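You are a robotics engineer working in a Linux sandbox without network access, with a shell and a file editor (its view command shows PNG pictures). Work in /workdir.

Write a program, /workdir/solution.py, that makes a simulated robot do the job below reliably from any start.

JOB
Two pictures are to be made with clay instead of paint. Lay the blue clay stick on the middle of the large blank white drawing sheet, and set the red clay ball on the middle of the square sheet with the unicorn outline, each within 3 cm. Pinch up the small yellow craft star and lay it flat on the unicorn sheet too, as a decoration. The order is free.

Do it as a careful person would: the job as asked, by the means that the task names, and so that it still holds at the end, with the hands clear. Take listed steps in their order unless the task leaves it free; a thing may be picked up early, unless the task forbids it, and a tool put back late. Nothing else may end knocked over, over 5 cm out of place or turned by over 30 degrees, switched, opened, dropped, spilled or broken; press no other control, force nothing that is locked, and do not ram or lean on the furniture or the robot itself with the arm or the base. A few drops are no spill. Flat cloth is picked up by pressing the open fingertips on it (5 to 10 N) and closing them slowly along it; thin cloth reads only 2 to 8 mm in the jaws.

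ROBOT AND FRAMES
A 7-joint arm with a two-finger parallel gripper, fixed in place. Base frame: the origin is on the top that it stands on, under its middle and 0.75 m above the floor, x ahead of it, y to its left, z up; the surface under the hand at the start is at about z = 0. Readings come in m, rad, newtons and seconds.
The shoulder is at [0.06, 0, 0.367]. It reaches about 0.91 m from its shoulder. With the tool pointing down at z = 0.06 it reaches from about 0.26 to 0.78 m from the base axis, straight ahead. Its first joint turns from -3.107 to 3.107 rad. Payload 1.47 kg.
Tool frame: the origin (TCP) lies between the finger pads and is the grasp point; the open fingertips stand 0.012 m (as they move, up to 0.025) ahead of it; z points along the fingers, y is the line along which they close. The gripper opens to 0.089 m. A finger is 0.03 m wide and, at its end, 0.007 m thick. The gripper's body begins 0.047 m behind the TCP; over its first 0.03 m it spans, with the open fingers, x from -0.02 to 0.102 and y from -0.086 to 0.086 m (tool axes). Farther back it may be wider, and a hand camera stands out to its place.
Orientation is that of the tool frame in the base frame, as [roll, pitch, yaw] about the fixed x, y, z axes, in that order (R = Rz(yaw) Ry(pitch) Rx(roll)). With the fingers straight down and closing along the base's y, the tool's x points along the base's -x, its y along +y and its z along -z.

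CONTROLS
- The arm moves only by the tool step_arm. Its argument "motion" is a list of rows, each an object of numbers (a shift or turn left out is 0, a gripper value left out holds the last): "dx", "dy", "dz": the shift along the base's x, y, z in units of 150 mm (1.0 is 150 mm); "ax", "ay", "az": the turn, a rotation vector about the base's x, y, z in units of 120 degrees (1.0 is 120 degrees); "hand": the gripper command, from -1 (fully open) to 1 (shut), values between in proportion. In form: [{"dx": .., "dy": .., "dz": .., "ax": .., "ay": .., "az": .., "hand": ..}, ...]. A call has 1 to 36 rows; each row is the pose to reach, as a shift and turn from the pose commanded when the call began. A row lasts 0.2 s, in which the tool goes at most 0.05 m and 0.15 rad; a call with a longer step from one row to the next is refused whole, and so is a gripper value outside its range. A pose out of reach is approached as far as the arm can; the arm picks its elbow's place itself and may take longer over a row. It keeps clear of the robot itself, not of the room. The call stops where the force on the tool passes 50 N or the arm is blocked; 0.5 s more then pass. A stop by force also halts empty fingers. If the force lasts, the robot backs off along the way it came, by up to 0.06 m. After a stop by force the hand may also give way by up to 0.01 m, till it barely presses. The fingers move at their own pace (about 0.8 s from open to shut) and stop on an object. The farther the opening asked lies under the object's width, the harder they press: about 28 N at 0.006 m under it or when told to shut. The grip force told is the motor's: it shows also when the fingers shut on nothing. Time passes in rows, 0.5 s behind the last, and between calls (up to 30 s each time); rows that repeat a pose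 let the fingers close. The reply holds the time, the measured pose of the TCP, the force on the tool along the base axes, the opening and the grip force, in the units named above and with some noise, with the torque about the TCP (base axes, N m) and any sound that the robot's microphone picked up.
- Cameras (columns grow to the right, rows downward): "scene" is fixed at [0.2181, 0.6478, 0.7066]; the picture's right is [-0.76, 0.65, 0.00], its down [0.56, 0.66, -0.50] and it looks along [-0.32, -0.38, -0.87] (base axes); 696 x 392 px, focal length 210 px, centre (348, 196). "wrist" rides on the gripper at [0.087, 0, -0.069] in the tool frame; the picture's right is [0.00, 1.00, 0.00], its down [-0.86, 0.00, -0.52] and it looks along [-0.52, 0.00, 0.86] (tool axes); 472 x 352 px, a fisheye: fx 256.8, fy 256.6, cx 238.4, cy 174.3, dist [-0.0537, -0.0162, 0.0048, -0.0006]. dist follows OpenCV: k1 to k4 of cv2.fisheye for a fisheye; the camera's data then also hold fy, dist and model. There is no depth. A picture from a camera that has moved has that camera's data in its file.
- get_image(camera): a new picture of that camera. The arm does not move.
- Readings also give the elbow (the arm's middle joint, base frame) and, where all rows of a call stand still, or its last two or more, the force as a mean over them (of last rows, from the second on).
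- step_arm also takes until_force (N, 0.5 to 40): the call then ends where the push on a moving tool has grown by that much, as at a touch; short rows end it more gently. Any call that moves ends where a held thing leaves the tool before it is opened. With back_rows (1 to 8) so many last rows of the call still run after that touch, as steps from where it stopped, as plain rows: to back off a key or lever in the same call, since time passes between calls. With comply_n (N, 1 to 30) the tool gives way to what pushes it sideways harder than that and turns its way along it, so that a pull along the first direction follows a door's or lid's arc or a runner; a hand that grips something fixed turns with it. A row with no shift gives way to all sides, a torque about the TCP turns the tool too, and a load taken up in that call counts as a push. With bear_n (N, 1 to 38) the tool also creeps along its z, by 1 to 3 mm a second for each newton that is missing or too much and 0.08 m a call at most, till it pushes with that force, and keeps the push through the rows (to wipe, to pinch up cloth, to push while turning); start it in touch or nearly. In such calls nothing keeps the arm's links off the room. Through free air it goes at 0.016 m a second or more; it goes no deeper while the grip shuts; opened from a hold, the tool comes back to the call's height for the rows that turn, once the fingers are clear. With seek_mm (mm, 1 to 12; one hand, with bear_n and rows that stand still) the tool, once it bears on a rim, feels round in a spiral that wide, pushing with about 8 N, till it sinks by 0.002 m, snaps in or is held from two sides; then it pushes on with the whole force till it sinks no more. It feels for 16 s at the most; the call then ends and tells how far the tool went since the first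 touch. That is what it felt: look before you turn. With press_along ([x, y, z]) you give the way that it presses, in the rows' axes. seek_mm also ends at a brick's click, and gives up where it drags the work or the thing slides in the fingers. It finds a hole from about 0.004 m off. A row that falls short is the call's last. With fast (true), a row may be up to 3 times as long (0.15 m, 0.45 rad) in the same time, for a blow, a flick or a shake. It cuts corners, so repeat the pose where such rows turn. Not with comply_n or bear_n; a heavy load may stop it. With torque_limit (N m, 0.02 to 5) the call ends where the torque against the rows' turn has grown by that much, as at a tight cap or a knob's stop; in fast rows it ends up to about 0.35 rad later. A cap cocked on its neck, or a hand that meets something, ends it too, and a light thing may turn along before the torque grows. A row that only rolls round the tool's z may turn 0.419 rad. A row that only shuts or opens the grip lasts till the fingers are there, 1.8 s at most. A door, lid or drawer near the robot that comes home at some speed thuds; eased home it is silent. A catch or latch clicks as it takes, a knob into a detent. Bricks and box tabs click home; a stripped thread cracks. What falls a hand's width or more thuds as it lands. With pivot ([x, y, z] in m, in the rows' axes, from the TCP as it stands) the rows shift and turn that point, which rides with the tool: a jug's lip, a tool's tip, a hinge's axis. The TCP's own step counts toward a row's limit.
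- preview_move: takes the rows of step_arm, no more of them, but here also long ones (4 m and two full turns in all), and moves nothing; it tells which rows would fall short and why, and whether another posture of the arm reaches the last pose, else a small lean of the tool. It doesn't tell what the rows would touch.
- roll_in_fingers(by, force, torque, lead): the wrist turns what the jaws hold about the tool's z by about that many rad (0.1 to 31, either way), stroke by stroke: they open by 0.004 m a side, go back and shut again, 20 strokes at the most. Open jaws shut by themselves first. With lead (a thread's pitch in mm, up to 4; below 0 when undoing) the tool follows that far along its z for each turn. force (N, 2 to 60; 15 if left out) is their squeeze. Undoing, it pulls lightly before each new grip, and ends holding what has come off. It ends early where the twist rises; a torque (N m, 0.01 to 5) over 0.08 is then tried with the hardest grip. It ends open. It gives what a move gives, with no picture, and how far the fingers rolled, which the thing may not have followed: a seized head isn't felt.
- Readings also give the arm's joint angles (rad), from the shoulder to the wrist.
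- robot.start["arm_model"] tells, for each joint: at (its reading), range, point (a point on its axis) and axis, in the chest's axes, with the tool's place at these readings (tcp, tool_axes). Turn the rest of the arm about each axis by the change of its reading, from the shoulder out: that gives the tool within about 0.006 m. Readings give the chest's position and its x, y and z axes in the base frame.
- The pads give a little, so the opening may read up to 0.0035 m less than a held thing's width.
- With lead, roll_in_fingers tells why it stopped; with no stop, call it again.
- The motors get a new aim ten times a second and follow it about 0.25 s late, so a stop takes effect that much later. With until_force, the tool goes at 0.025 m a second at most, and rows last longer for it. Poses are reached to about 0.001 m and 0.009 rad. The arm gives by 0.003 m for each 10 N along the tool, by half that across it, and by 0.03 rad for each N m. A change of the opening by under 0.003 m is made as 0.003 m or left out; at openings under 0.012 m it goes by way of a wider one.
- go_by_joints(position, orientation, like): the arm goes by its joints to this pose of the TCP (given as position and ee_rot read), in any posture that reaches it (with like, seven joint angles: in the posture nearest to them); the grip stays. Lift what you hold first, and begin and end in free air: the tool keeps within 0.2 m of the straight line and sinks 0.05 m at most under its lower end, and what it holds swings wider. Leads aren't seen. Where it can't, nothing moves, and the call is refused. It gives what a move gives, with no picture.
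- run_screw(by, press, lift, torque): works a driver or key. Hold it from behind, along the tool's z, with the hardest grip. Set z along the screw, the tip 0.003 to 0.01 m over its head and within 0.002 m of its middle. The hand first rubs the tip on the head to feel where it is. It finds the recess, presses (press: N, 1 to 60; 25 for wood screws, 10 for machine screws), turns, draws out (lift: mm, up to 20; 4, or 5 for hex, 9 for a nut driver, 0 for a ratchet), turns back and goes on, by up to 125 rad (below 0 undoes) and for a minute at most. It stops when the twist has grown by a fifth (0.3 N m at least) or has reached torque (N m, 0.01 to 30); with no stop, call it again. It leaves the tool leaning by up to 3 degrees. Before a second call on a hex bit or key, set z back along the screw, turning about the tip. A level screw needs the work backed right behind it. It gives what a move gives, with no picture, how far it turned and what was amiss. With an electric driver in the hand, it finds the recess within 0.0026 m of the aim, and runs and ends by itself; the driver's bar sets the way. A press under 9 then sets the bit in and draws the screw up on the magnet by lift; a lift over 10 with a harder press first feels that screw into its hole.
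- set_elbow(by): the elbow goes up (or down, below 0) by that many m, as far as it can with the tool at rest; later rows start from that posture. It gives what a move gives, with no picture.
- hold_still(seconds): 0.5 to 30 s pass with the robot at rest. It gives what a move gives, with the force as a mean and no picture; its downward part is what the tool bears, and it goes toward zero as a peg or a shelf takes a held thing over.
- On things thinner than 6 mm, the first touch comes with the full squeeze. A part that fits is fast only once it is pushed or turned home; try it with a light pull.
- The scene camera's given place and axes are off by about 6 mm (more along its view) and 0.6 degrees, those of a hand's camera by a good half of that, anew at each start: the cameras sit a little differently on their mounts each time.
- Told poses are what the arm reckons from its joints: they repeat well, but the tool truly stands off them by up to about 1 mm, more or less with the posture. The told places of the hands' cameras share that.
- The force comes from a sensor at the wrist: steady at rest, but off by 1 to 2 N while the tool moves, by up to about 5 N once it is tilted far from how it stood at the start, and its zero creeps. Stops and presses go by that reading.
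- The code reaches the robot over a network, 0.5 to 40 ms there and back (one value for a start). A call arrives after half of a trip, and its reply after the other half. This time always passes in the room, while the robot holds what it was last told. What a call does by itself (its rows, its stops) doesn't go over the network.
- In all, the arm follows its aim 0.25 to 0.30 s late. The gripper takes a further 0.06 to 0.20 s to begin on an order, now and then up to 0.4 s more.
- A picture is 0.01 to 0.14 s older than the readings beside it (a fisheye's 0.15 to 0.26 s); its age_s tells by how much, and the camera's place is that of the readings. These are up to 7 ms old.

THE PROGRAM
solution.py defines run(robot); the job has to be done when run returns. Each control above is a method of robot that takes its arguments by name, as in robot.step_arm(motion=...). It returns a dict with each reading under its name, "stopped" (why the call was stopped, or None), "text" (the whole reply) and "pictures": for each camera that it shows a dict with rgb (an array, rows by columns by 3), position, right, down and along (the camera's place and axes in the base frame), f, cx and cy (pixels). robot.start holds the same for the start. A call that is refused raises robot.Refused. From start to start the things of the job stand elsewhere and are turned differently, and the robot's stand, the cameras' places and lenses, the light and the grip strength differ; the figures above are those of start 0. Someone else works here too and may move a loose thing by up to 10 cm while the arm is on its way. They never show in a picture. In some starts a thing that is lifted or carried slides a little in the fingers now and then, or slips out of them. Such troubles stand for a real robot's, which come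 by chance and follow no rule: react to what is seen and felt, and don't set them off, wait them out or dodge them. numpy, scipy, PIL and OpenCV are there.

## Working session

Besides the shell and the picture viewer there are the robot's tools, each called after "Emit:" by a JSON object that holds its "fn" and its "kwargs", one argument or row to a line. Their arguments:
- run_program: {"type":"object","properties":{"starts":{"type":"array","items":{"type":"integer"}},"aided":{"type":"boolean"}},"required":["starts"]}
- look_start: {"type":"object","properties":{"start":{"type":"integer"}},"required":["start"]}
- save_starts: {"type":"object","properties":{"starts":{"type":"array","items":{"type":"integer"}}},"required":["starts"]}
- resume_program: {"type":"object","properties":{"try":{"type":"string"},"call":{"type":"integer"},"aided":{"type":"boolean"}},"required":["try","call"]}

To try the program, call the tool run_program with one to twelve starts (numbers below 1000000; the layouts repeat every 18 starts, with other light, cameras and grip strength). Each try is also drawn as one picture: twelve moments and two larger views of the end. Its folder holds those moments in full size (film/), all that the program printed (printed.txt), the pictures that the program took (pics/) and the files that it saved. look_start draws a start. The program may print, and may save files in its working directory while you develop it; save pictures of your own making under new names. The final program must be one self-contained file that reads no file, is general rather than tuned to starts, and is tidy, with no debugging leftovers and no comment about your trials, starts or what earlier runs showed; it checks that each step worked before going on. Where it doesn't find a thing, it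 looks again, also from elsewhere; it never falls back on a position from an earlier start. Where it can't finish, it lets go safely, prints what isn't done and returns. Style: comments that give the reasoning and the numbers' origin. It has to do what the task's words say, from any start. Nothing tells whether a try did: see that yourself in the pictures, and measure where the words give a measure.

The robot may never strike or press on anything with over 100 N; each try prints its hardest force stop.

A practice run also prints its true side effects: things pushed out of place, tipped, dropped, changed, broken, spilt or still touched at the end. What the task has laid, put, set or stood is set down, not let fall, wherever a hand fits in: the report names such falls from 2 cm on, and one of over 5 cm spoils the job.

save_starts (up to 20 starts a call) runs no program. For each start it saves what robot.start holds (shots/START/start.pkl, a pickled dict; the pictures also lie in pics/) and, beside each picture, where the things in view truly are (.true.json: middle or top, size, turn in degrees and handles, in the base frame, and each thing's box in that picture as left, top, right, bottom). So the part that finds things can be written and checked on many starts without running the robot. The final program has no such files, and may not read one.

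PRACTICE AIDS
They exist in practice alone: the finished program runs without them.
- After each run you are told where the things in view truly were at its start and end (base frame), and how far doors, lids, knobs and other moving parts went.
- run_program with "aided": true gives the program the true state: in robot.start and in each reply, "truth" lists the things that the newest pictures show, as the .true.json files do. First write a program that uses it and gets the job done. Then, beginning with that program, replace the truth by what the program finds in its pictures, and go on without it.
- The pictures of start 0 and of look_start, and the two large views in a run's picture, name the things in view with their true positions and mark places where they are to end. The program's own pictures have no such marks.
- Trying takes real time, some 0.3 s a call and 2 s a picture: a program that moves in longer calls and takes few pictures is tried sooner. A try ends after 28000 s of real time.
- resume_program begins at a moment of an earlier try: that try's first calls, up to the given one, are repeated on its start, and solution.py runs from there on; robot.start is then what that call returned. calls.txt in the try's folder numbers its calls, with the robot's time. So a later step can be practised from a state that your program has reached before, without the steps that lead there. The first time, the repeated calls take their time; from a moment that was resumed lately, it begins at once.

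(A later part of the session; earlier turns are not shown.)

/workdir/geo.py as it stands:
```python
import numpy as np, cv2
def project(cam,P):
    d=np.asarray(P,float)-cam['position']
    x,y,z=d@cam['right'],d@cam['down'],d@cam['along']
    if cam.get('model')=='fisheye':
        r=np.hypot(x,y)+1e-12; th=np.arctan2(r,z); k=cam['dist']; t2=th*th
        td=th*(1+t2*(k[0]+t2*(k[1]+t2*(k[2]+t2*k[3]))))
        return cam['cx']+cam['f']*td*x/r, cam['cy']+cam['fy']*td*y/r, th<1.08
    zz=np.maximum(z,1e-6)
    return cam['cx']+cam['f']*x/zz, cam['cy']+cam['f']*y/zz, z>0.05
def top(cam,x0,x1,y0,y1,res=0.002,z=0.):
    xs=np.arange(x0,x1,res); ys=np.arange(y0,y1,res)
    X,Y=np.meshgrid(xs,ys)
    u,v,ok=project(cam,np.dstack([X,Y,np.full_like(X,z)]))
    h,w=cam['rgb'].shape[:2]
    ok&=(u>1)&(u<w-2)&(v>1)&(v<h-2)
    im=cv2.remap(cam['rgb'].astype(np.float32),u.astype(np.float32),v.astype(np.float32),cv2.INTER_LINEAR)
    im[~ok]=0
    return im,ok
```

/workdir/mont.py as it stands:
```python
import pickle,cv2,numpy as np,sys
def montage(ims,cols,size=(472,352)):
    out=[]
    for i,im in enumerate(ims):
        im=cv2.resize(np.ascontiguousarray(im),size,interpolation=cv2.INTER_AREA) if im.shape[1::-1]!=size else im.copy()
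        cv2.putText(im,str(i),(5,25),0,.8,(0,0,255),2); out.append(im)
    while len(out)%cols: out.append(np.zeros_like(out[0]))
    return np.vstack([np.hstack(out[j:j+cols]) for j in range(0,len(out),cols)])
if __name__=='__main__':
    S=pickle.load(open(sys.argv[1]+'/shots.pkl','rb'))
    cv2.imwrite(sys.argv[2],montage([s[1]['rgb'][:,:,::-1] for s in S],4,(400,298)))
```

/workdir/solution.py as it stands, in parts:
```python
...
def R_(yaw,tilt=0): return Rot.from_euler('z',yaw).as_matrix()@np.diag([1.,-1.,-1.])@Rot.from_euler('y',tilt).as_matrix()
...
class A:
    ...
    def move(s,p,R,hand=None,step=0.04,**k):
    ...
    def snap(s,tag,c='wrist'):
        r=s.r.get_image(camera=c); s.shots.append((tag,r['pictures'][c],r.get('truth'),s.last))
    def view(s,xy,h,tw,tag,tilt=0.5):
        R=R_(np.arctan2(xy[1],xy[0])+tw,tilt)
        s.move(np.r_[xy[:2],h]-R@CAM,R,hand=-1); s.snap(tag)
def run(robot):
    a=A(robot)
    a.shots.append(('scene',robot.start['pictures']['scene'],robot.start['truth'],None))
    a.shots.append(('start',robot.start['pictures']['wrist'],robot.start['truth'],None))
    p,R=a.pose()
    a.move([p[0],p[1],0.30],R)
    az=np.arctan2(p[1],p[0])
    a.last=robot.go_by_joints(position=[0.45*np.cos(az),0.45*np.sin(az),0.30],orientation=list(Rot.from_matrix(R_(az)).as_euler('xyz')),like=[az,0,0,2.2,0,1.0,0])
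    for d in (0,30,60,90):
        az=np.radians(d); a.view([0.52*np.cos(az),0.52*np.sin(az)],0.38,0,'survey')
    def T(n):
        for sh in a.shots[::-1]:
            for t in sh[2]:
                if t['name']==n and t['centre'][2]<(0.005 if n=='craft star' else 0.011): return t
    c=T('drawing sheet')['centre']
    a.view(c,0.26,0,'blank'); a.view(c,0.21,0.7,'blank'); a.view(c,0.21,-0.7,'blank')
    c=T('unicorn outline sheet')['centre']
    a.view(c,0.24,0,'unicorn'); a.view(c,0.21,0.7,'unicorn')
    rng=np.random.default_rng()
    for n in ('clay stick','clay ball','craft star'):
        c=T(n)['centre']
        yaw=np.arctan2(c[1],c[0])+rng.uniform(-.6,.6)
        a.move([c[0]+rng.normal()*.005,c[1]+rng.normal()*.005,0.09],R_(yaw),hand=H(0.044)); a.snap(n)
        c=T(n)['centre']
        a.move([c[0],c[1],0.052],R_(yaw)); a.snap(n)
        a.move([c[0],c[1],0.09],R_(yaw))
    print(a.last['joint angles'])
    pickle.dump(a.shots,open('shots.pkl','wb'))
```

View /workdir/viz/a.png

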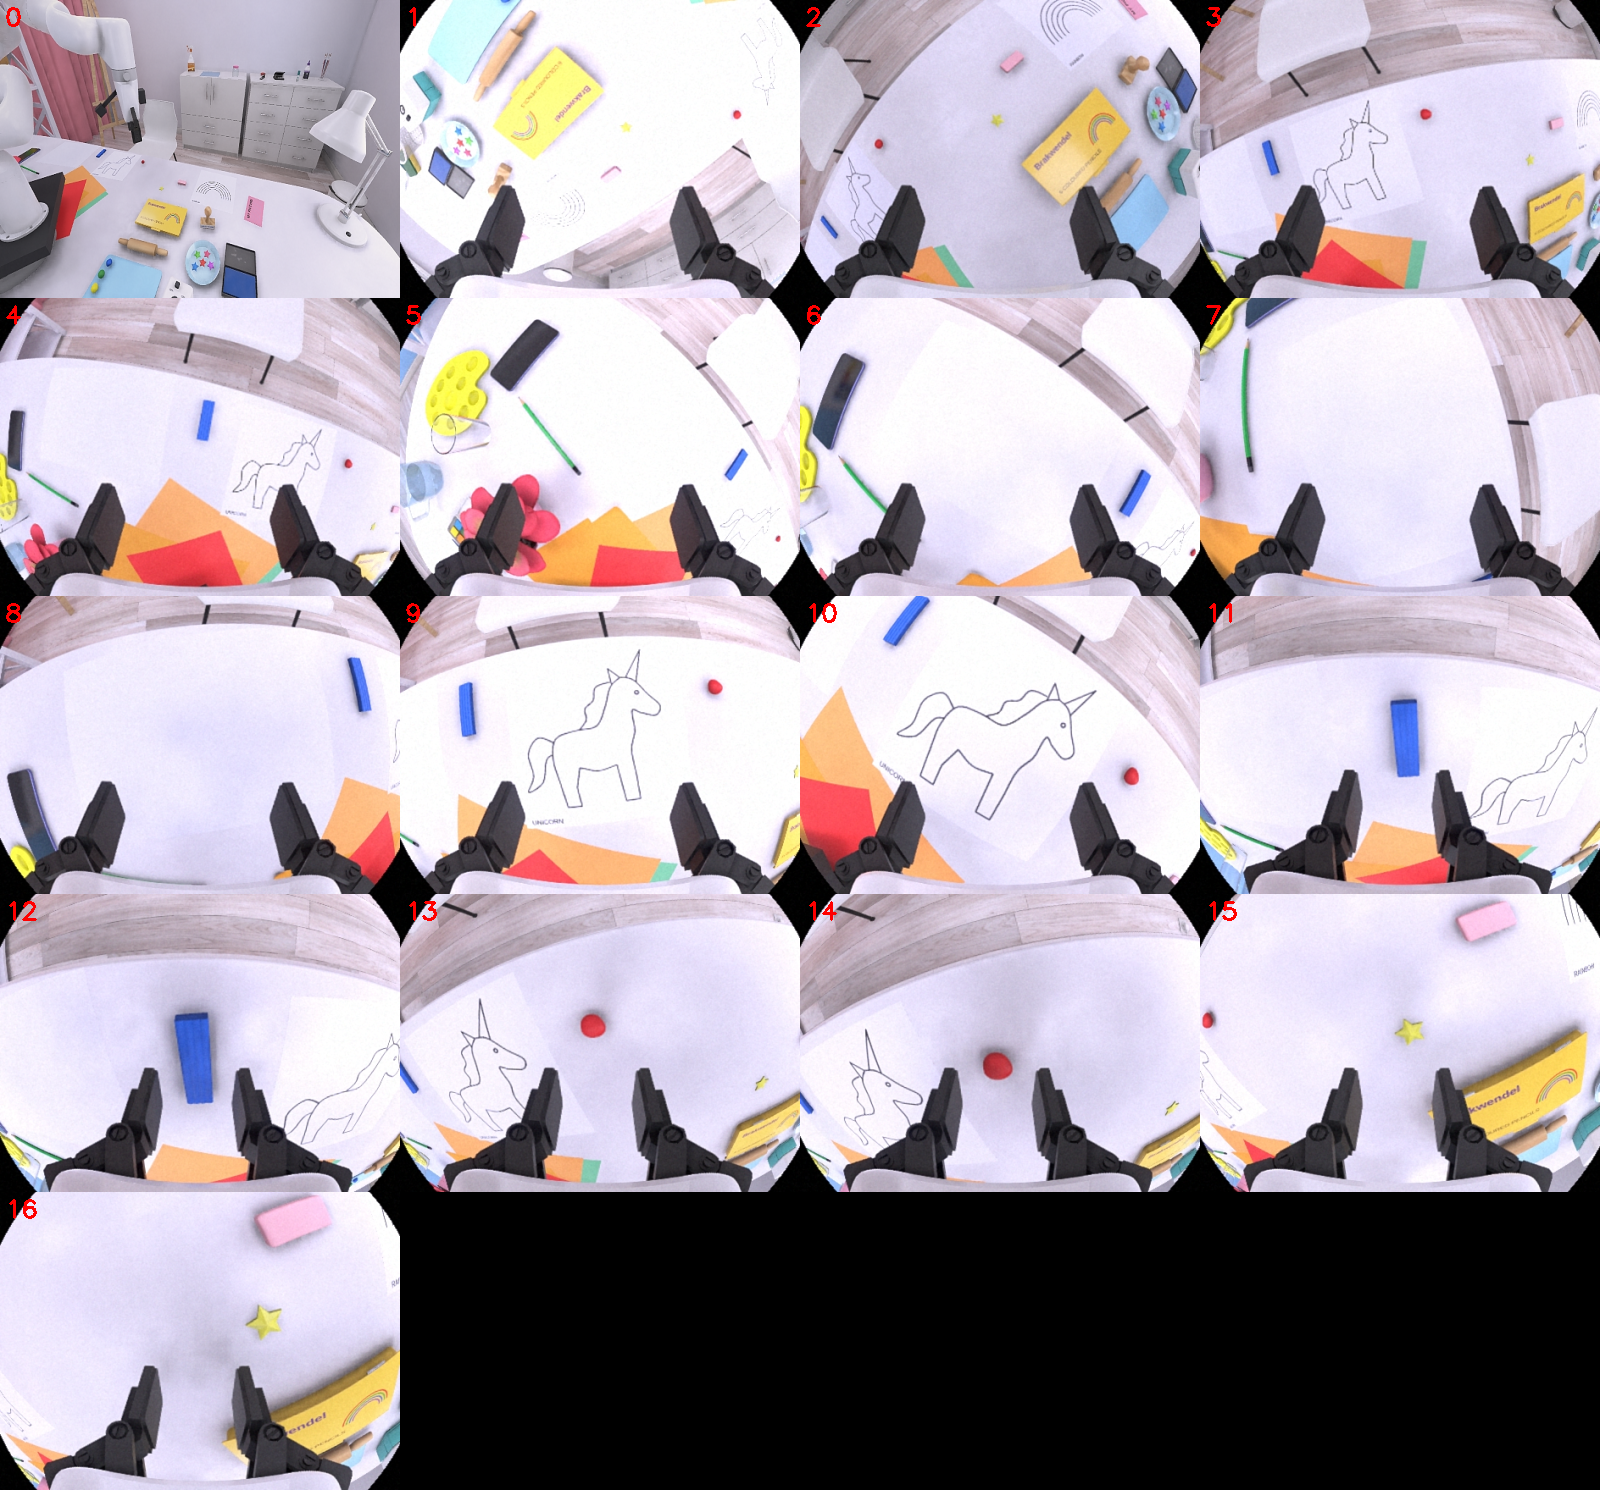

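```bash
cd /workdir; cat > t2.py <<'E'
import pickle,sys,glob
from geo import *
for d in sorted(glob.glob('runs/005_*')):
    S=pickle.load(open(d+'/shots.pkl','rb'))
    for name in('drawing sheet','unicorn outline sheet'):
      t=[t for t in S[0][2] if t['name']==name][0]
      C=np.array(t['own_corners']); c=C.mean(0)
      for tag,p,tr,l in S[4:11]:
        if tag not in('survey','blank' if name[0]=='d' else 'unicorn'): continue
        out=[]
        for i in range(4):
            a,b=C[i],C[(i+1)%4]; n=c-(a+b)/2; n/=np.linalg.norm(n)
            s=np.linspace(.1,.9,150)[:,None]; L=a+(b-a)*s
            def samp(o):
                u,v,ok=project(p,L+n*o)
                im=cv2.remap(cv2.GaussianBlur(p['rgb'].astype(np.float32),(0,0),1),u.astype(np.float32)[None],v.astype(np.float32)[None],cv2.INTER_LINEAR)[0]
                return im,ok&(im.min(1)>150)
            i1,o1=samp(.007); i0,o0=samp(-.007); ok=o1&o0
            out.append(str(np.round(np.median((i1-i0)[ok],0),1)) if ok.sum()>20 else '-')
        u,v,_=project(p,c+[0.0,0.01,0])
        if d[-2:] in('t1','t3','13'): print(d[9:],name[:3],tag,p['rgb'][int(np.clip(v,0,351)),int(np.clip(u,0,471))],' '.join(out))
E
python3 t2.py
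```

```text
start1 dra survey [240 235 254] [ 3.6  4.1 -0. ] [5.6 6.7 0.8] [3.3 3.5 0.1] [2.3 2.6 0. ]
start1 dra survey [251 252 250] [-0.2 -0.1 -0.1] [1.9 2.9 1.9] [0.2 0.1 0.2] [-0.2 -0.3 -0.2]
start1 dra blank [255 254 255] [ 1.1  1.9 -0.1] [1.3 4.6 1.2] [1.9 8.  0.3] [4.3 5.9 0.1]
start1 dra blank [245 240 252] [3.2 3.7 0.1] [10.  12.2  6.6] [6.6 8.4 0.1] [2.1 3.3 0.3]
start1 dra blank [231 229 255] [5.7 6.9 0.3] [2.9 4.7 0.8] [8.4 9.3 0.1] [3.9 5.6 2.3]
start1 uni survey [254 249 255] [2.1 5.4 0.6] [ 3.3  3.8 -0.4] [ 6.5  7.8 -0.2] [ 3.9  4.3 -0. ]
start1 uni survey [255 255 255] - [ 0.1 -0.   0.2] [ 0.1  0.9 -0.1] [-0.4 -0.5 -0.4]
start1 uni unicorn [254 253 254] [ 6.2 14.5  0.3] [0.1 2.9 0.3] [-0.   0.1  0.1] [0.3 4.3 0.5]
start1 uni unicorn [241 239 250] [11.3 12.7  7.5] [8.3 9.7 0.2] [0.7 6.  0.4] [ 0.5  5.  -0. ]
start13 dra survey [231 234 254] [5.5 6.6 0.6] [1.3 2.2 0. ] [5.5 7.1 0.4] [1.1 0.8 0.4]
start13 dra survey [238 241 255] [1.4 2.5 0.3] [4.  5.3 0.9] [3.1 4.4 0.2] [4.3 5.9 0.4]
start13 dra blank [222 224 253] [2.6 3.6 3.2] [1.3 3.  0.7] [5.4 6.5 1.3] [4.2 5.7 6.4]
start13 dra blank [221 227 253] [2.1 2.5 3.1] [5.8 7.  3.1] [5.5 6.5 0.6] [2.5 3.3 2.9]
start13 dra blank [194 199 232] [5.8 7.4 6.8] [2.4 4.4 3.8] [6.7 8.3 7.7] [2.7 3.3 4.8]
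start13 uni survey [240 246 251] [0.4 3.4 1.2] [5.  5.9 0.2] [5.4 7.  0.3] [ 5.3  6.9 -0.1]
start13 uni survey [236 241 255] - [ 0.6  1.5 -0.1] [ 8.7 12.6  1.1] [ 1.8  2.  -0.6]
start13 uni unicorn [228 233 254] [4.6 5.8 5.1] [ 8.8 10.9  7.1] [5.1 7.  2.9] [ 8.8 10.2  7. ]
start13 uni unicorn [208 211 233] [ 6.7  7.9 11.2] [6.7 8.2 7.1] [5.9 7.2 5.1] [5.5 7.1 4.7]
start3 dra survey [255 255 254] [1.5 0.4 0.2] [2.  1.1 1. ] [1.4 0.6 0.1] [3.2 2.1 0.2]
start3 dra survey [255 255 255] [-0.1 -0.2 -0. ] [0.2 0.2 0.1] [-0.2 -0.1 -0.1] [-0.1 -0.1 -0.1]
start3 dra blank [255 255 255] [2.9 2.7 0.2] [0.2 0.2 0.1] [ 0.1 -0.1  0. ] [2.  2.  0.1]
start3 dra blank [244 246 253] [2.5 3.5 0.6] [2.2 1.8 0. ] [5.3 3.8 0.3] [3.4 4.1 0.2]
start3 dra blank [244 249 255] [3.1 3.2 0.4] [ 0. -0.  0.] [2.4 1.1 0.1] [6.2 7.1 0.1]
start3 uni survey [221 222 230] [ 0.7  0.1 -0.1] [0.1 0.  0.3] [0.  0.1 0.1] [5.3 3.2 0.2]
start3 uni survey [255 255 255] [-21.5  -7.4  -2.3] [-0.1  0.1  0.1] [-0.  -0.  -0.1] [-0.1 -0.1 -0.2]
start3 uni unicorn [249 252 255] [12.4 13.   3.7] [11.2 11.9  0.6] [6.7 6.  0.3] [ 9.2 10.1  0.1]
start3 uni unicorn [255 255 255] [14.5 15.5  4.6] [10.  11.1  1.2] [ 0.1 -0.   0. ] [-0.  -0.  -0.1]
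```

```bash
cd /workdir; cat > t3.py <<'E'
import pickle,sys,glob,numpy as np
yy,xx=np.mgrid[:352,:472]; m=np.hypot(xx-238,yy-174)<235
for d in sorted(glob.glob('runs/005_*')):
    S=pickle.load(open(d+'/shots.pkl','rb'))
    print(d[9:].ljust(8),'p70 ',' '.join('%4d'%np.percentile(p['rgb'].min(2)[m],70) for tag,p,tr,l in S[1:]))
    print(''.ljust(8),'mean',' '.join('%4d'%p['rgb'].mean() for tag,p,tr,l in S[1:]))
E
python3 t3.py; python3 mont.py runs/005_start3 viz/a.png
```

```text
start1   p70   253  207  222  234  253  248  238  234  253  249  241  234  226  223  235  229
         mean  218  184  190  195  209  213  208  204  216  211  203  199  200  197  207  204
start10  p70   253  193  216  213  220  226  238  217  242  218  231  218  217  222  228  222
         mean  198  171  185  177  183  197  206  190  208  186  200  191  189  194  204  201
start12  p70   241  207  233  232  252  223  243  240  235  241  242  221  220  228  217  230
         mean  183  177  196  192  201  191  209  207  199  202  201  187  189  197  182  193
start13  p70   208  175  210  228  227  223  221  209  222  205  205  213  225  194  214  199
         mean  173  155  178  191  190  196  194  184  194  177  177  183  198  171  190  177
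start3   p70   236  208  220  253  254  254  246  253  244  254  227  214  229  219  247  254
         mean  195  178  185  204  204  214  211  214  205  209  194  185  195  188  206  213
start8   p70   241  196  227  214  231  209  205  207  224  214  213  190  201  209  210  215
         mean  204  174  195  180  194  185  181  183  195  185  186  167  178  186  188  193
```

View /workdir/viz/a.png

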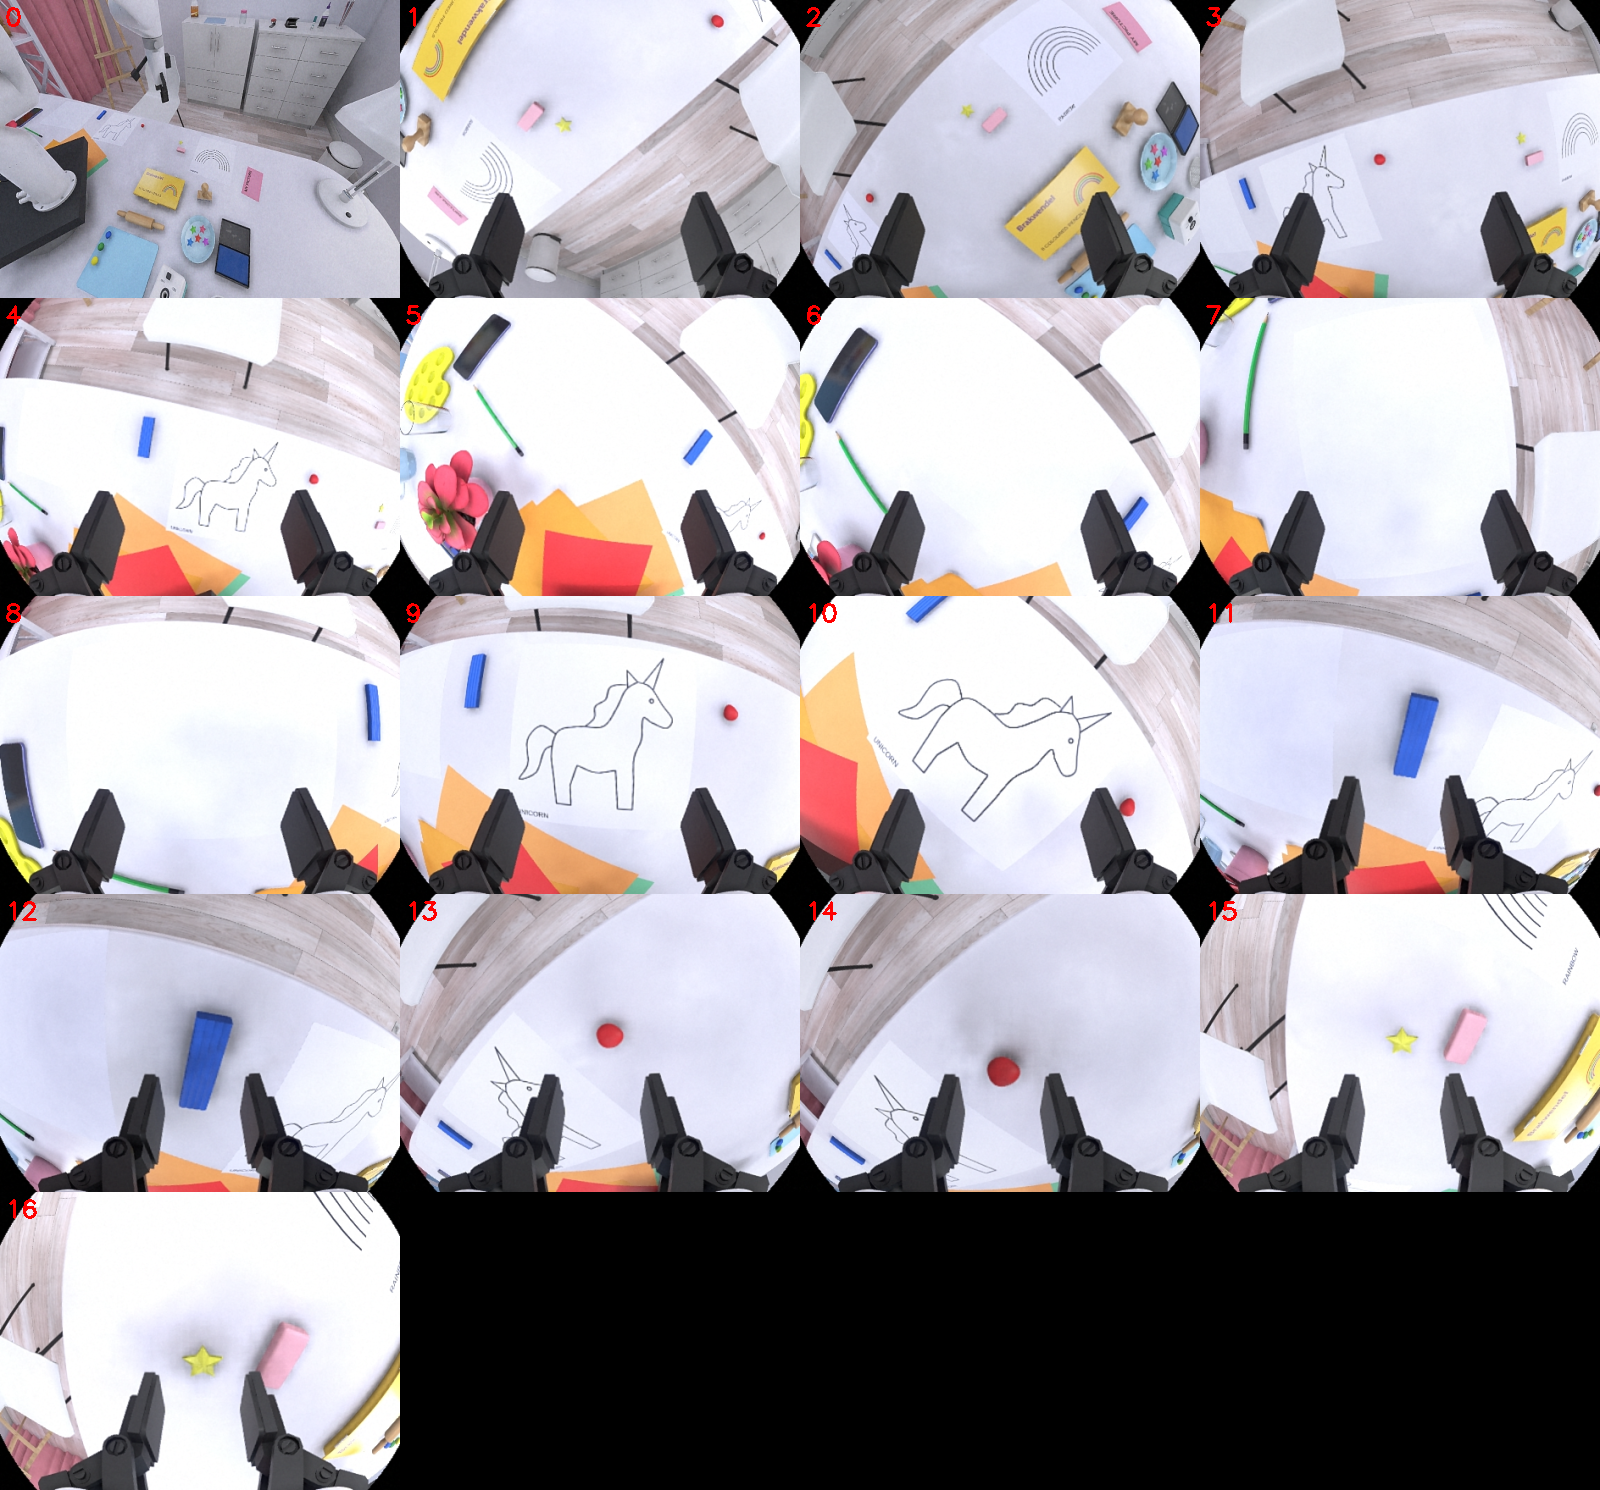

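```bash
cd /workdir; python3 - <<'E'
s=open('solution.py').read()
s=s[:s.index("    for d in (0,30,60,90):")]
s=s.replace("def run(robot):","""    def over(s,xy,z,tw,tag,out=0.03):
        yaw=np.arctan2(xy[1],xy[0])+tw
        s.move([xy[0]+out*np.cos(yaw),xy[1]+out*np.sin(yaw),z],R_(yaw),hand=-1); s.snap(tag)
def run(robot):""")
s+='''    for d in (0,30,60,90):
        az=np.radians(d); a.view([0.56*np.cos(az),0.56*np.sin(az)],0.35,0,'survey',tilt=0.3)
    for i in range(5):
        robot.hold_still(seconds=1.0); a.snap('wait')
    def T(n):
        for sh in a.shots[::-1]:
            for t in sh[2]:
                if t['name']==n and t['centre'][2]<(0.005 if n=='craft star' else 0.011): return t
    c=T('drawing sheet')['centre']
    a.over(c,0.15,0.7,'blank'); a.over(c,0.15,-0.7,'blank'); a.over(c,0.07,0,'blank',out=0.0)
    for i in range(3):
        robot.hold_still(seconds=1.0); a.snap('wait2')
    c=T('unicorn outline sheet')['centre']
    a.over(c,0.15,0.7,'unicorn'); a.over(c,0.15,-0.7,'unicorn')
    print(a.last['joint angles'])
    yy,xx=np.mgrid[:352,:472]; m=np.hypot(xx-238,yy-174)<235
    print(' '.join('%s%d/%d'%(t[0],np.percentile(p['rgb'].min(2)[m],70),p['rgb'].mean()) for t,p,_,_ in a.shots[1:]))
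    pickle.dump(a.shots,open('shots.pkl','wb'))
'''
open('solution.py','w').write(s)
E
```

```text
(no output)
```

Emit:
{"fn": "run_program", "kwargs": {
  "starts": [3,1],
  "aided": true
}}

```text
start 3: the program ran to its end; ended at 38 s after 36 calls; force stops 0; side effects: none; picture: runs/006_start3/film.png
truly, at the start (base frame, m): clay stick middle [0.177, 0.502, 0.005]; drawing sheet middle [-0.007, 0.616, 0.0], its own corners [[0.041, 0.44, 0.0], [0.175, 0.602, 0.0], [-0.054, 0.791, 0.0], [-0.188, 0.629, 0.0]], 100% lying open; clay ball middle [0.403, 0.276, 0.008]; unicorn outline sheet middle [0.262, 0.346, 0.0], its own corners [[0.113, 0.339, 0.001], [0.269, 0.198, 0.0], [0.41, 0.354, 0.0], [0.254, 0.495, 0.0]], 100% lying open; craft star middle [0.57, 0.061, 0.003], turned 62.0 degrees; eraser middle [0.552, 0.014, 0.006], turned -45.0 degrees; pencil tin lid middle [0.397, -0.112, 0.017], turned to -0.0 degrees (shut 0.0, open 115.0); pencil tin middle [0.4, -0.11, 0.008], turned -45.0 degrees; rainbow outline sheet middle [0.689, -0.103, 0.0], its own corners [[0.541, -0.097, 0.0], [0.684, -0.251, 0.0], [0.838, -0.108, 0.0], [0.695, 0.046, 0.0]], 100% lying open; rubber stamp middle [0.559, -0.233, 0.039], turned -35.0 degrees; small rolling pin middle [0.298, -0.183, 0.015], turned -42.0 degrees
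truly, at the end (base frame, m): clay stick middle [0.177, 0.502, 0.005]; drawing sheet middle [-0.007, 0.616, 0.0], its own corners [[0.041, 0.44, 0.0], [0.175, 0.602, 0.0], [-0.054, 0.791, 0.0], [-0.188, 0.629, 0.0]], 100% lying open; clay ball middle [0.403, 0.276, 0.008]; unicorn outline sheet middle [0.262, 0.346, 0.0], its own corners [[0.113, 0.339, 0.001], [0.269, 0.198, 0.0], [0.41, 0.354, 0.0], [0.254, 0.495, 0.0]], 100% lying open; pale paper sheet middle [0.035, 0.268, 0.0], its own corners [[-0.001, 0.09, 0.001], [0.191, 0.175, 0.001], [0.07, 0.447, 0.0], [-0.122, 0.361, 0.0]], 100% lying open; paper sheet middle [0.04, 0.237, 0.0], its own corners [[0.008, 0.058, 0.0], [0.198, 0.147, 0.0], [0.073, 0.416, 0.0], [-0.118, 0.328, 0.0]], 100% lying open; paper sheet middle [-0.03, 0.181, 0.001], its own corners [[-0.158, 0.053, 0.0], [0.049, 0.017, 0.0], [0.099, 0.31, 0.001], [-0.108, 0.345, 0.001]], 100% lying open; paper sheet middle [-0.062, 0.251, 0.001], its own corners [[-0.048, 0.07, 0.0], [0.114, 0.204, 0.001], [-0.076, 0.431, 0.008], [-0.237, 0.298, 0.001]], 100% lying open
truly, parts that move: pencil tin lid turns from 0 (shut) to 115 (open) degrees: -0 at the start, -0 to -0 on the way, -0 at the end
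[0.607, 0.18, 0.37, 2.423, -0.113, 0.555, 0.846]
s236/195 s208/176 s224/186 s250/198 s254/200 w254/198 w248/193 w233/184 w240/189 w236/186 b246/205 b236/197 b249/217 w232/206 w238/210 w248/216 u247/198 u248/201

start 1: the program ran to its end; ended at 37 s after 36 calls; force stops 0; side effects: none; picture: runs/006_start1/film.png
truly, at the start (base frame, m): clay stick middle [0.283, 0.467, 0.005]; drawing sheet middle [0.099, 0.58, 0.0], its own corners [[0.147, 0.405, 0.0], [0.281, 0.567, 0.0], [0.051, 0.756, 0.0], [-0.082, 0.594, 0.0]], 100% lying open; clay ball middle [0.509, 0.241, 0.008]; unicorn outline sheet middle [0.368, 0.311, 0.0], its own corners [[0.219, 0.303, 0.001], [0.375, 0.163, 0.0], [0.516, 0.319, 0.0], [0.36, 0.46, 0.0]], 100% lying open; craft star middle [0.55, 0.006, 0.003], turned 131.0 degrees; pencil tin lid middle [0.503, -0.148, 0.017], turned to -0.0 degrees (shut 0.0, open 115.0); pencil tin middle [0.506, -0.145, 0.008], turned -45.0 degrees; small rolling pin middle [0.404, -0.218, 0.015], turned -42.0 degrees; eraser middle [0.658, -0.021, 0.006], turned -45.0 degrees; clay ball middle [0.291, -0.203, 0.012]; clay ball middle [0.267, -0.225, 0.013]; rubber stamp middle [0.665, -0.268, 0.039], turned -35.0 degrees; clay ball middle [0.247, -0.252, 0.013]; modelling board middle [0.318, -0.297, 0.003], turned -43.0 degrees; sharpener switch middle [0.465, -0.422, 0.102], slid to 0.0 (shut 0.0, open 0.012); craft star middle [0.576, -0.339, 0.007], turned 29.0 degrees
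truly, at the end (base frame, m): clay stick middle [0.283, 0.467, 0.005]; drawing sheet middle [0.099, 0.58, 0.0], its own corners [[0.147, 0.405, 0.0], [0.281, 0.567, 0.0], [0.051, 0.756, 0.0], [-0.082, 0.594, 0.0]], 100% lying open; clay ball middle [0.509, 0.241, 0.008]; unicorn outline sheet middle [0.368, 0.311, 0.0], its own corners [[0.219, 0.303, 0.001], [0.375, 0.163, 0.0], [0.516, 0.319, 0.0], [0.36, 0.46, 0.0]], 100% lying open; craft star middle [0.55, 0.006, 0.003], turned 131.0 degrees; pale paper sheet middle [0.141, 0.233, 0.0], its own corners [[0.105, 0.055, 0.001], [0.297, 0.14, 0.001], [0.176, 0.411, 0.0], [-0.016, 0.326, 0.0]], 100% lying open; paper sheet middle [0.146, 0.202, 0.0], its own corners [[0.114, 0.023, 0.0], [0.304, 0.112, 0.0], [0.179, 0.381, 0.0], [-0.012, 0.292, 0.0]], 100% lying open; paper sheet middle [0.076, 0.146, 0.001], its own corners [[-0.052, 0.017, 0.0], [0.155, -0.018, 0.0], [0.205, 0.274, 0.001], [-0.002, 0.31, 0.001]], 100% lying open; paper sheet middle [0.044, 0.216, 0.001], its own corners [[0.058, 0.034, 0.0], [0.22, 0.168, 0.001], [0.03, 0.395, 0.008], [-0.131, 0.263, 0.001]], 100% lying open; eraser middle [0.658, -0.021, 0.006], turned -45.0 degrees
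truly, parts that move: pencil tin lid turns from 0 (shut) to 115 (open) degrees: -0 at the start, -0 to -0 on the way, -0 at the end; sharpener switch slides from 0 (shut) to 12 (open) mm: 0 at the start, 0 to 0 on the way, 0 at the end
[0.391, 0.281, 0.349, 2.283, -0.176, 0.599, 0.871]
s253/218 s210/185 s230/194 s229/188 s253/205 w249/200 w237/194 w237/193 w251/201 w246/198 b249/205 b240/202 b231/208 w230/207 w226/204 w239/213 u235/199 u252/208
```

Emit:
{"fn": "save_starts", "kwargs": {
  "starts": [100,101,102,103,104,105,106,107,108,109,110,111,112,113,114,115,116,117,118,119]
}}

```text
shots/100: start.pkl, pics/000_scene.true.json, pics/000_wrist.true.json
shots/101: start.pkl, pics/000_scene.true.json, pics/000_wrist.true.json
shots/102: start.pkl, pics/000_scene.true.json, pics/000_wrist.true.json
shots/103: start.pkl, pics/000_scene.true.json, pics/000_wrist.true.json
shots/104: start.pkl, pics/000_scene.true.json, pics/000_wrist.true.json
shots/105: start.pkl, pics/000_scene.true.json, pics/000_wrist.true.json
shots/106: start.pkl, pics/000_scene.true.json, pics/000_wrist.true.json
shots/107: start.pkl, pics/000_scene.true.json, pics/000_wrist.true.json
shots/108: start.pkl, pics/000_scene.true.json, pics/000_wrist.true.json
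shots/109: start.pkl, pics/000_scene.true.json, pics/000_wrist.true.json
shots/110: start.pkl, pics/000_scene.true.json, pics/000_wrist.true.json
shots/111: start.pkl, pics/000_scene.true.json, pics/000_wrist.true.json
shots/112: start.pkl, pics/000_scene.true.json, pics/000_wrist.true.json
shots/113: start.pkl, pics/000_scene.true.json, pics/000_wrist.true.json
shots/114: start.pkl, pics/000_scene.true.json, pics/000_wrist.true.json
shots/115: start.pkl, pics/000_scene.true.json, pics/000_wrist.true.json
shots/116: start.pkl, pics/000_scene.true.json, pics/000_wrist.true.json
shots/117: start.pkl, pics/000_scene.true.json, pics/000_wrist.true.json
shots/118: start.pkl, pics/000_scene.true.json, pics/000_wrist.true.json
shots/119: start.pkl, pics/000_scene.true.json, pics/000_wrist.true.json
```

```bash
cd /workdir; cat > vis.py <<'E'
from collections import namedtuple

import cv2
import numpy as np
from scipy import ndimage

Thing = namedtuple("Thing", "name hue hue_tol sat length width height")
STICK = Thing("blue clay stick", 222, 18, 0.45, 0.070, 0.020, 0.009)
BALL = Thing("red clay ball", 356, 15, 0.50, 0.018, 0.018, 0.017)
STAR = Thing("yellow craft star", 60, 16, 0.28, 0.026, 0.024, 0.004)

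Paper = namedtuple("Paper", "name size drawn")
BLANK = Paper("blank drawing sheet", (0.297, 0.210), False)
UNICORN = Paper("unicorn sheet", (0.210, 0.210), True)

Sighting = namedtuple("Sighting", "xy angle outline misfit")
Sheet = namedtuple("Sheet", "xy angle sides score")


def unit(angle):
    return np.array([np.cos(angle), np.sin(angle)])


def disc(radius):
    return cv2.getStructuringElement(cv2.MORPH_ELLIPSE, (2 * radius + 1,) * 2)


def grow(mask, radius):
    return cv2.dilate(mask.astype(np.uint8), disc(radius)) > 0


def blur(image, sigma):
    return cv2.GaussianBlur(image.astype(np.float32), (0, 0), sigma)


class View:
    def __init__(self, picture, tool=None):
        self.cam = picture
        self.origin = np.array(picture["position"], float)
        self.axes = np.array([picture[k] for k in ("right", "down", "along")], float)
        self.fisheye = picture.get("model") == "fisheye"
        rgb = self.rgb = picture["rgb"].astype(np.float32)
        rows, cols = np.mgrid[:rgb.shape[0], :rgb.shape[1]]
        self.inside = np.ones(rows.shape, bool)
        self.inside[:2] = self.inside[-2:] = self.inside[:, :2] = self.inside[:, -2:] = False
        if self.fisheye:
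            self.inside &= np.hypot(cols - picture["cx"], rows - picture["cy"]) < 0.92 * picture["f"]
            self.inside &= rows < 0.85 * rgb.shape[0]
        soft = blur(rgb, 0.7)
        low = soft.min(2)
        level = np.percentile(low[self.inside], [60, 85])
        self.white = np.median(soft[self.inside & (low >= level[0]) & (low <= level[1])], axis=0)
        self.hue, self.sat, self.val = cv2.split(cv2.cvtColor((soft / self.white).astype(np.float32), cv2.COLOR_RGB2HSV))
        self.pale = (self.sat < 0.14) & (self.val > 0.6)
        self.fingers = np.zeros(rows.shape, bool)
        if self.fisheye:
            dark = cv2.morphologyEx(((self.val < 0.5) & (self.sat < 0.45)).astype(np.uint8), cv2.MORPH_OPEN, disc(2))
            dark[rows < 0.55 * rgb.shape[0]] = 0
            _, labels = cv2.connectedComponents(dark)
            roots = np.unique(labels[int(0.84 * rgb.shape[0])])
            self.fingers = np.isin(labels, roots[roots > 0])
        self.clear = self.inside & ~grow(self.fingers, 2)

    def bend(self, theta):
        return theta * np.polyval([*self.cam["dist"][::-1], 1.0], theta ** 2)

    def pixels(self, points):
        x, y, z = np.moveaxis((points - self.origin) @ self.axes.T, -1, 0)
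        if self.fisheye:
            r = np.hypot(x, y) + 1e-9
            scale = self.bend(np.minimum(np.arctan2(r, z), 1.4)) / r
        else:
            scale = 1 / np.maximum(z, 1e-3)
        return (self.cam["cx"] + self.cam["f"] * x * scale,
                self.cam["cy"] + self.cam.get("fy", self.cam["f"]) * y * scale)

    def on_plane(self, u, v, z):
        x = (u - self.cam["cx"]) / self.cam["f"]
        y = (v - self.cam["cy"]) / self.cam.get("fy", self.cam["f"])
        if self.fisheye:
            r = np.hypot(x, y) + 1e-9
            thetas = np.linspace(0, 1.4, 300)
            scale = np.tan(np.interp(r, self.bend(thetas), thetas)) / r
            x, y = x * scale, y * scale
        rays = np.stack([x, y, np.ones_like(x)], -1) @ self.axes
        return self.origin[:2] + rays[..., :2] * (z - self.origin[2]) / np.minimum(rays[..., 2:], -1e-3)

    def sample(self, image, points):
        u, v = self.pixels(points)
        return cv2.remap(image.astype(np.float32), u.astype(np.float32), v.astype(np.float32), cv2.INTER_LINEAR)

    def colour(self, thing):
        off = np.abs((self.hue - thing.hue + 180) % 360 - 180)
        return (off < thing.hue_tol) & (self.sat > thing.sat) & (self.val > 0.15)


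def sightings(view, thing, lift=0.0):
    """Blobs of the thing's colour and size, the best fit first."""
    count, labels, stats, _ = cv2.connectedComponentsWithStats(view.colour(thing).astype(np.uint8))
    z = lift + thing.height / 2
    found = []
    for k in range(1, count):
        if not 10 <= stats[k, cv2.CC_STAT_AREA] <= 15000:
            continue
        blob = labels == k
        rim = grow(blob, 5) & ~grow(blob, 2)
        if not view.inside[grow(blob, 1)].all():
            continue
        v, u = np.nonzero(blob)
        points = view.on_plane(u, v, z)
        area = np.abs(np.linalg.det(np.stack([view.on_plane(u + 1, v, z) - points, view.on_plane(u, v + 1, z) - points], -1)))
        xy = np.average(points, axis=0, weights=area)
        if np.hypot(*xy) > 0.95:
            continue
        offsets = points - xy
        zc = offsets @ [1, 1j]
        pixel = np.sqrt(area.mean())
        _, sides, _ = cv2.minAreaRect((offsets * 1000).astype(np.float32))
        width, length = np.sort(sides) / 1000 + pixel
        five = np.sum(area * zc ** 5)
        angle = np.angle(five) / 5 if thing is STAR else np.angle(np.sum(area * zc ** 2)) / 2
        starry = abs(five) / np.sum(area * abs(zc) ** 5)
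        hull = cv2.contourArea(cv2.convexHull((offsets * 1000).astype(np.float32))) * 1e-6
        found.append(dict(xy=xy, angle=angle, length=length, width=width, area=area.sum(), pixel=pixel, starry=starry, solid=area.sum()/(length*width),
                          pale=view.pale[rim].mean(), hidden=(~view.clear[grow(blob, 2)]).mean(), hue=np.median((view.hue[blob]+90)%360-90), sat=np.median(view.sat[blob]), n=len(u)))
    return found
E
cat > t4.py <<'E'
import pickle,glob,sys
from vis import *
name={STICK:'clay stick',BALL:'clay ball',STAR:'craft star'}
def truth(S,i,th):
    for sh in S[i::-1]+S[i:]:
        for t in sh[2]:
            if t['name']==name[th] and t['centre'][2]<(0.005 if th is STAR else 0.011): return t
rows={th:[[],[]] for th in name}
for d in sorted(glob.glob('runs/00[56]_*')):
    S=pickle.load(open(d+'/shots.pkl','rb'))
    for i,(tag,p,tr,l) in enumerate(S):
        if tag=='scene': continue
        v=View(p)
        for th in name:
            t=truth(S,i,th)
            for f in sightings(v,th):
                e=f['xy']-t['centre'][:2]; good=np.hypot(*e)<0.025
                rows[th][int(good)].append((d[5:],i,tag,e,f))
                if good and tag==name[th]:
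                    yaw=l['ee_rot'][2]; ex=e@unit(yaw); ey=e@unit(yaw-np.pi/2)
                    print(d[9:],tag[-5:],'z%.2f err x %.1f y %.1f  L %.1f W %.1f ang %.0f'%(l['position'][2],ex*1e3,ey*1e3,f['length']*1e3,f['width']*1e3,(np.degrees(f['angle'])-t.get('yaw',0))%(72 if th is STAR else 180)),'starry %.2f solid %.2f'%(f['starry'],f['solid']))
pickle.dump({k.name:v for k,v in rows.items()},open('viz/rows.pkl','wb'))
for th in name:
    G=[r[4] for r in rows[th][1] if r[4]['hidden']==0]
    print(th.name,len(G),len(rows[th][0]))
    for k in('length','width','area','pixel','starry','solid','pale','hue','sat'):
        print('  ',k,np.round(np.percentile([g[k] for g in G],[0,5,50,95,100])*(1e6 if k=='area' else 1e3 if k in('length','width','pixel') else 1),2))
E
python3 t4.py
```

```text
start1 stick z0.09 err x 0.4 y -2.8  L 74.2 W 20.8 ang 50 starry 0.01 solid 0.95
start1 stick z0.05 err x 0.4 y -3.8  L 75.4 W 20.8 ang 50 starry 0.02 solid 0.94
start1  ball z0.09 err x 1.6 y -3.7  L 19.2 W 18.6 ang 54 starry 0.01 solid 0.81
start1  ball z0.05 err x 2.6 y -3.7  L 21.5 W 18.5 ang 42 starry 0.02 solid 0.79
start1  star z0.09 err x 1.5 y -3.4  L 23.1 W 22.2 ang 54 starry 0.66 solid 0.54
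start1  star z0.05 err x -4.3 y -11.0  L 23.5 W 22.5 ang 54 starry 0.68 solid 0.53
start10 stick z0.09 err x 1.3 y 2.9  L 71.8 W 21.2 ang 50 starry 0.02 solid 0.94
start10 stick z0.05 err x 2.5 y 1.6  L 72.0 W 21.7 ang 50 starry 0.03 solid 0.94
start10  ball z0.09 err x 4.0 y 1.6  L 20.0 W 17.7 ang 67 starry 0.05 solid 0.79
start10  ball z0.05 err x 3.9 y 1.9  L 21.1 W 17.8 ang 64 starry 0.07 solid 0.78
start10  star z0.09 err x 4.2 y 3.9  L 22.3 W 21.4 ang 54 starry 0.66 solid 0.56
start10  star z0.05 err x 5.0 y 3.4  L 22.8 W 21.6 ang 54 starry 0.66 solid 0.55
start12 stick z0.09 err x -0.7 y -0.1  L 76.1 W 21.3 ang 51 starry 0.01 solid 0.94
start12 stick z0.05 err x -1.0 y -0.1  L 77.6 W 21.3 ang 50 starry 0.02 solid 0.95
start12  ball z0.09 err x 1.1 y -0.5  L 20.7 W 19.0 ang 35 starry 0.01 solid 0.78
start12  ball z0.05 err x 0.0 y -0.8  L 21.9 W 19.6 ang 29 starry 0.03 solid 0.80
start12  star z0.09 err x 0.9 y 1.3  L 23.6 W 23.5 ang 54 starry 0.68 solid 0.55
start12  star z0.05 err x 0.6 y 1.4  L 24.6 W 23.6 ang 54 starry 0.68 solid 0.54
start13 stick z0.09 err x 4.6 y -1.5  L 71.5 W 20.5 ang 50 starry 0.01 solid 0.94
start13 stick z0.05 err x 5.1 y -0.3  L 72.4 W 21.2 ang 49 starry 0.03 solid 0.94
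start13  ball z0.09 err x 5.6 y -1.2  L 19.1 W 18.3 ang 42 starry 0.01 solid 0.78
start13  ball z0.05 err x 6.6 y -1.8  L 20.8 W 18.2 ang 37 starry 0.02 solid 0.78
start13  star z0.09 err x 4.6 y -1.9  L 22.3 W 21.4 ang 53 starry 0.65 solid 0.56
start13  star z0.05 err x 6.0 y -2.3  L 22.9 W 22.1 ang 54 starry 0.67 solid 0.55
start3 stick z0.09 err x -1.7 y 1.1  L 79.1 W 22.4 ang 50 starry 0.01 solid 0.94
start3 stick z0.05 err x -3.4 y 0.9  L 82.5 W 22.5 ang 51 starry 0.01 solid 0.95
start3  ball z0.09 err x -0.5 y 0.1  L 20.8 W 20.3 ang 32 starry 0.02 solid 0.80
start3  ball z0.05 err x -2.2 y 0.4  L 23.4 W 21.7 ang 13 starry 0.06 solid 0.78
start3  star z0.09 err x -0.9 y -0.1  L 24.9 W 23.2 ang 54 starry 0.67 solid 0.55
start3  star z0.05 err x -1.7 y 0.7  L 25.9 W 24.5 ang 54 starry 0.68 solid 0.53
start8 stick z0.09 err x 2.8 y 0.8  L 71.2 W 19.7 ang 50 starry 0.02 solid 0.94
start8 stick z0.05 err x 2.9 y -0.2  L 70.9 W 19.3 ang 50 starry 0.01 solid 0.94
start8  ball z0.09 err x 4.5 y 0.6  L 19.1 W 17.6 ang 57 starry 0.01 solid 0.79
start8  ball z0.05 err x 5.7 y -0.2  L 20.2 W 17.7 ang 52 starry 0.02 solid 0.78
start8  star z0.09 err x 5.8 y 0.3  L 21.5 W 21.3 ang 54 starry 0.65 solid 0.57
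start8  star z0.05 err x 6.5 y 0.3  L 22.3 W 21.8 ang 54 starry 0.67 solid 0.55
blue clay stick 80 32
   length [67.97 69.69 71.6  76.13 82.52]
   width [19.32 19.95 24.59 32.12 37.68]
   area [1194.56 1290.25 1574.81 2094.36 2478.45]
   pixel [0.62 0.64 1.66 3.37 3.6 ]
   starry [0.01 0.01 0.02 0.06 0.08]
   solid [0.8  0.83 0.91 0.94 0.95]
   pale [0.71 0.89 1.   1.   1.  ]
   hue [221.17 221.42 222.55 224.82 225.03]
   sat [0.61 0.63 0.68 0.71 0.72]
red clay ball 78 67
   length [16.35 17.24 20.02 23.23 31.32]
   width [12.45 12.63 17.51 19.55 21.66]
   area [184.62 199.67 263.96 336.82 397.06]
   pixel [0.51 0.61 1.47 3.92 3.92]
   starry [0.   0.01 0.08 0.25 0.33]
   solid [0.69 0.73 0.77 0.82 0.84]
   pale [0.78 0.9  1.   1.   1.  ]
   hue [-8.45 -7.32 -3.43 -0.94 -0.75]
   sat [0.57 0.59 0.69 0.71 0.72]
yellow craft star 56 74
   length [12.74 16.1  20.41 24.62 25.91]
   width [10.95 11.73 19.45 23.52 24.5 ]
   area [117.63 145.57 260.74 308.38 338.12]
   pixel [0.5  0.62 1.49 3.43 3.52]
   starry [0.01 0.2  0.46 0.68 0.7 ]
   solid [0.52 0.54 0.67 0.81 0.84]
   pale [0.99 1.   1.   1.   1.  ]
   hue [59.22 59.54 60.92 61.52 61.69]
   sat [0.32 0.33 0.46 0.55 0.56]
```

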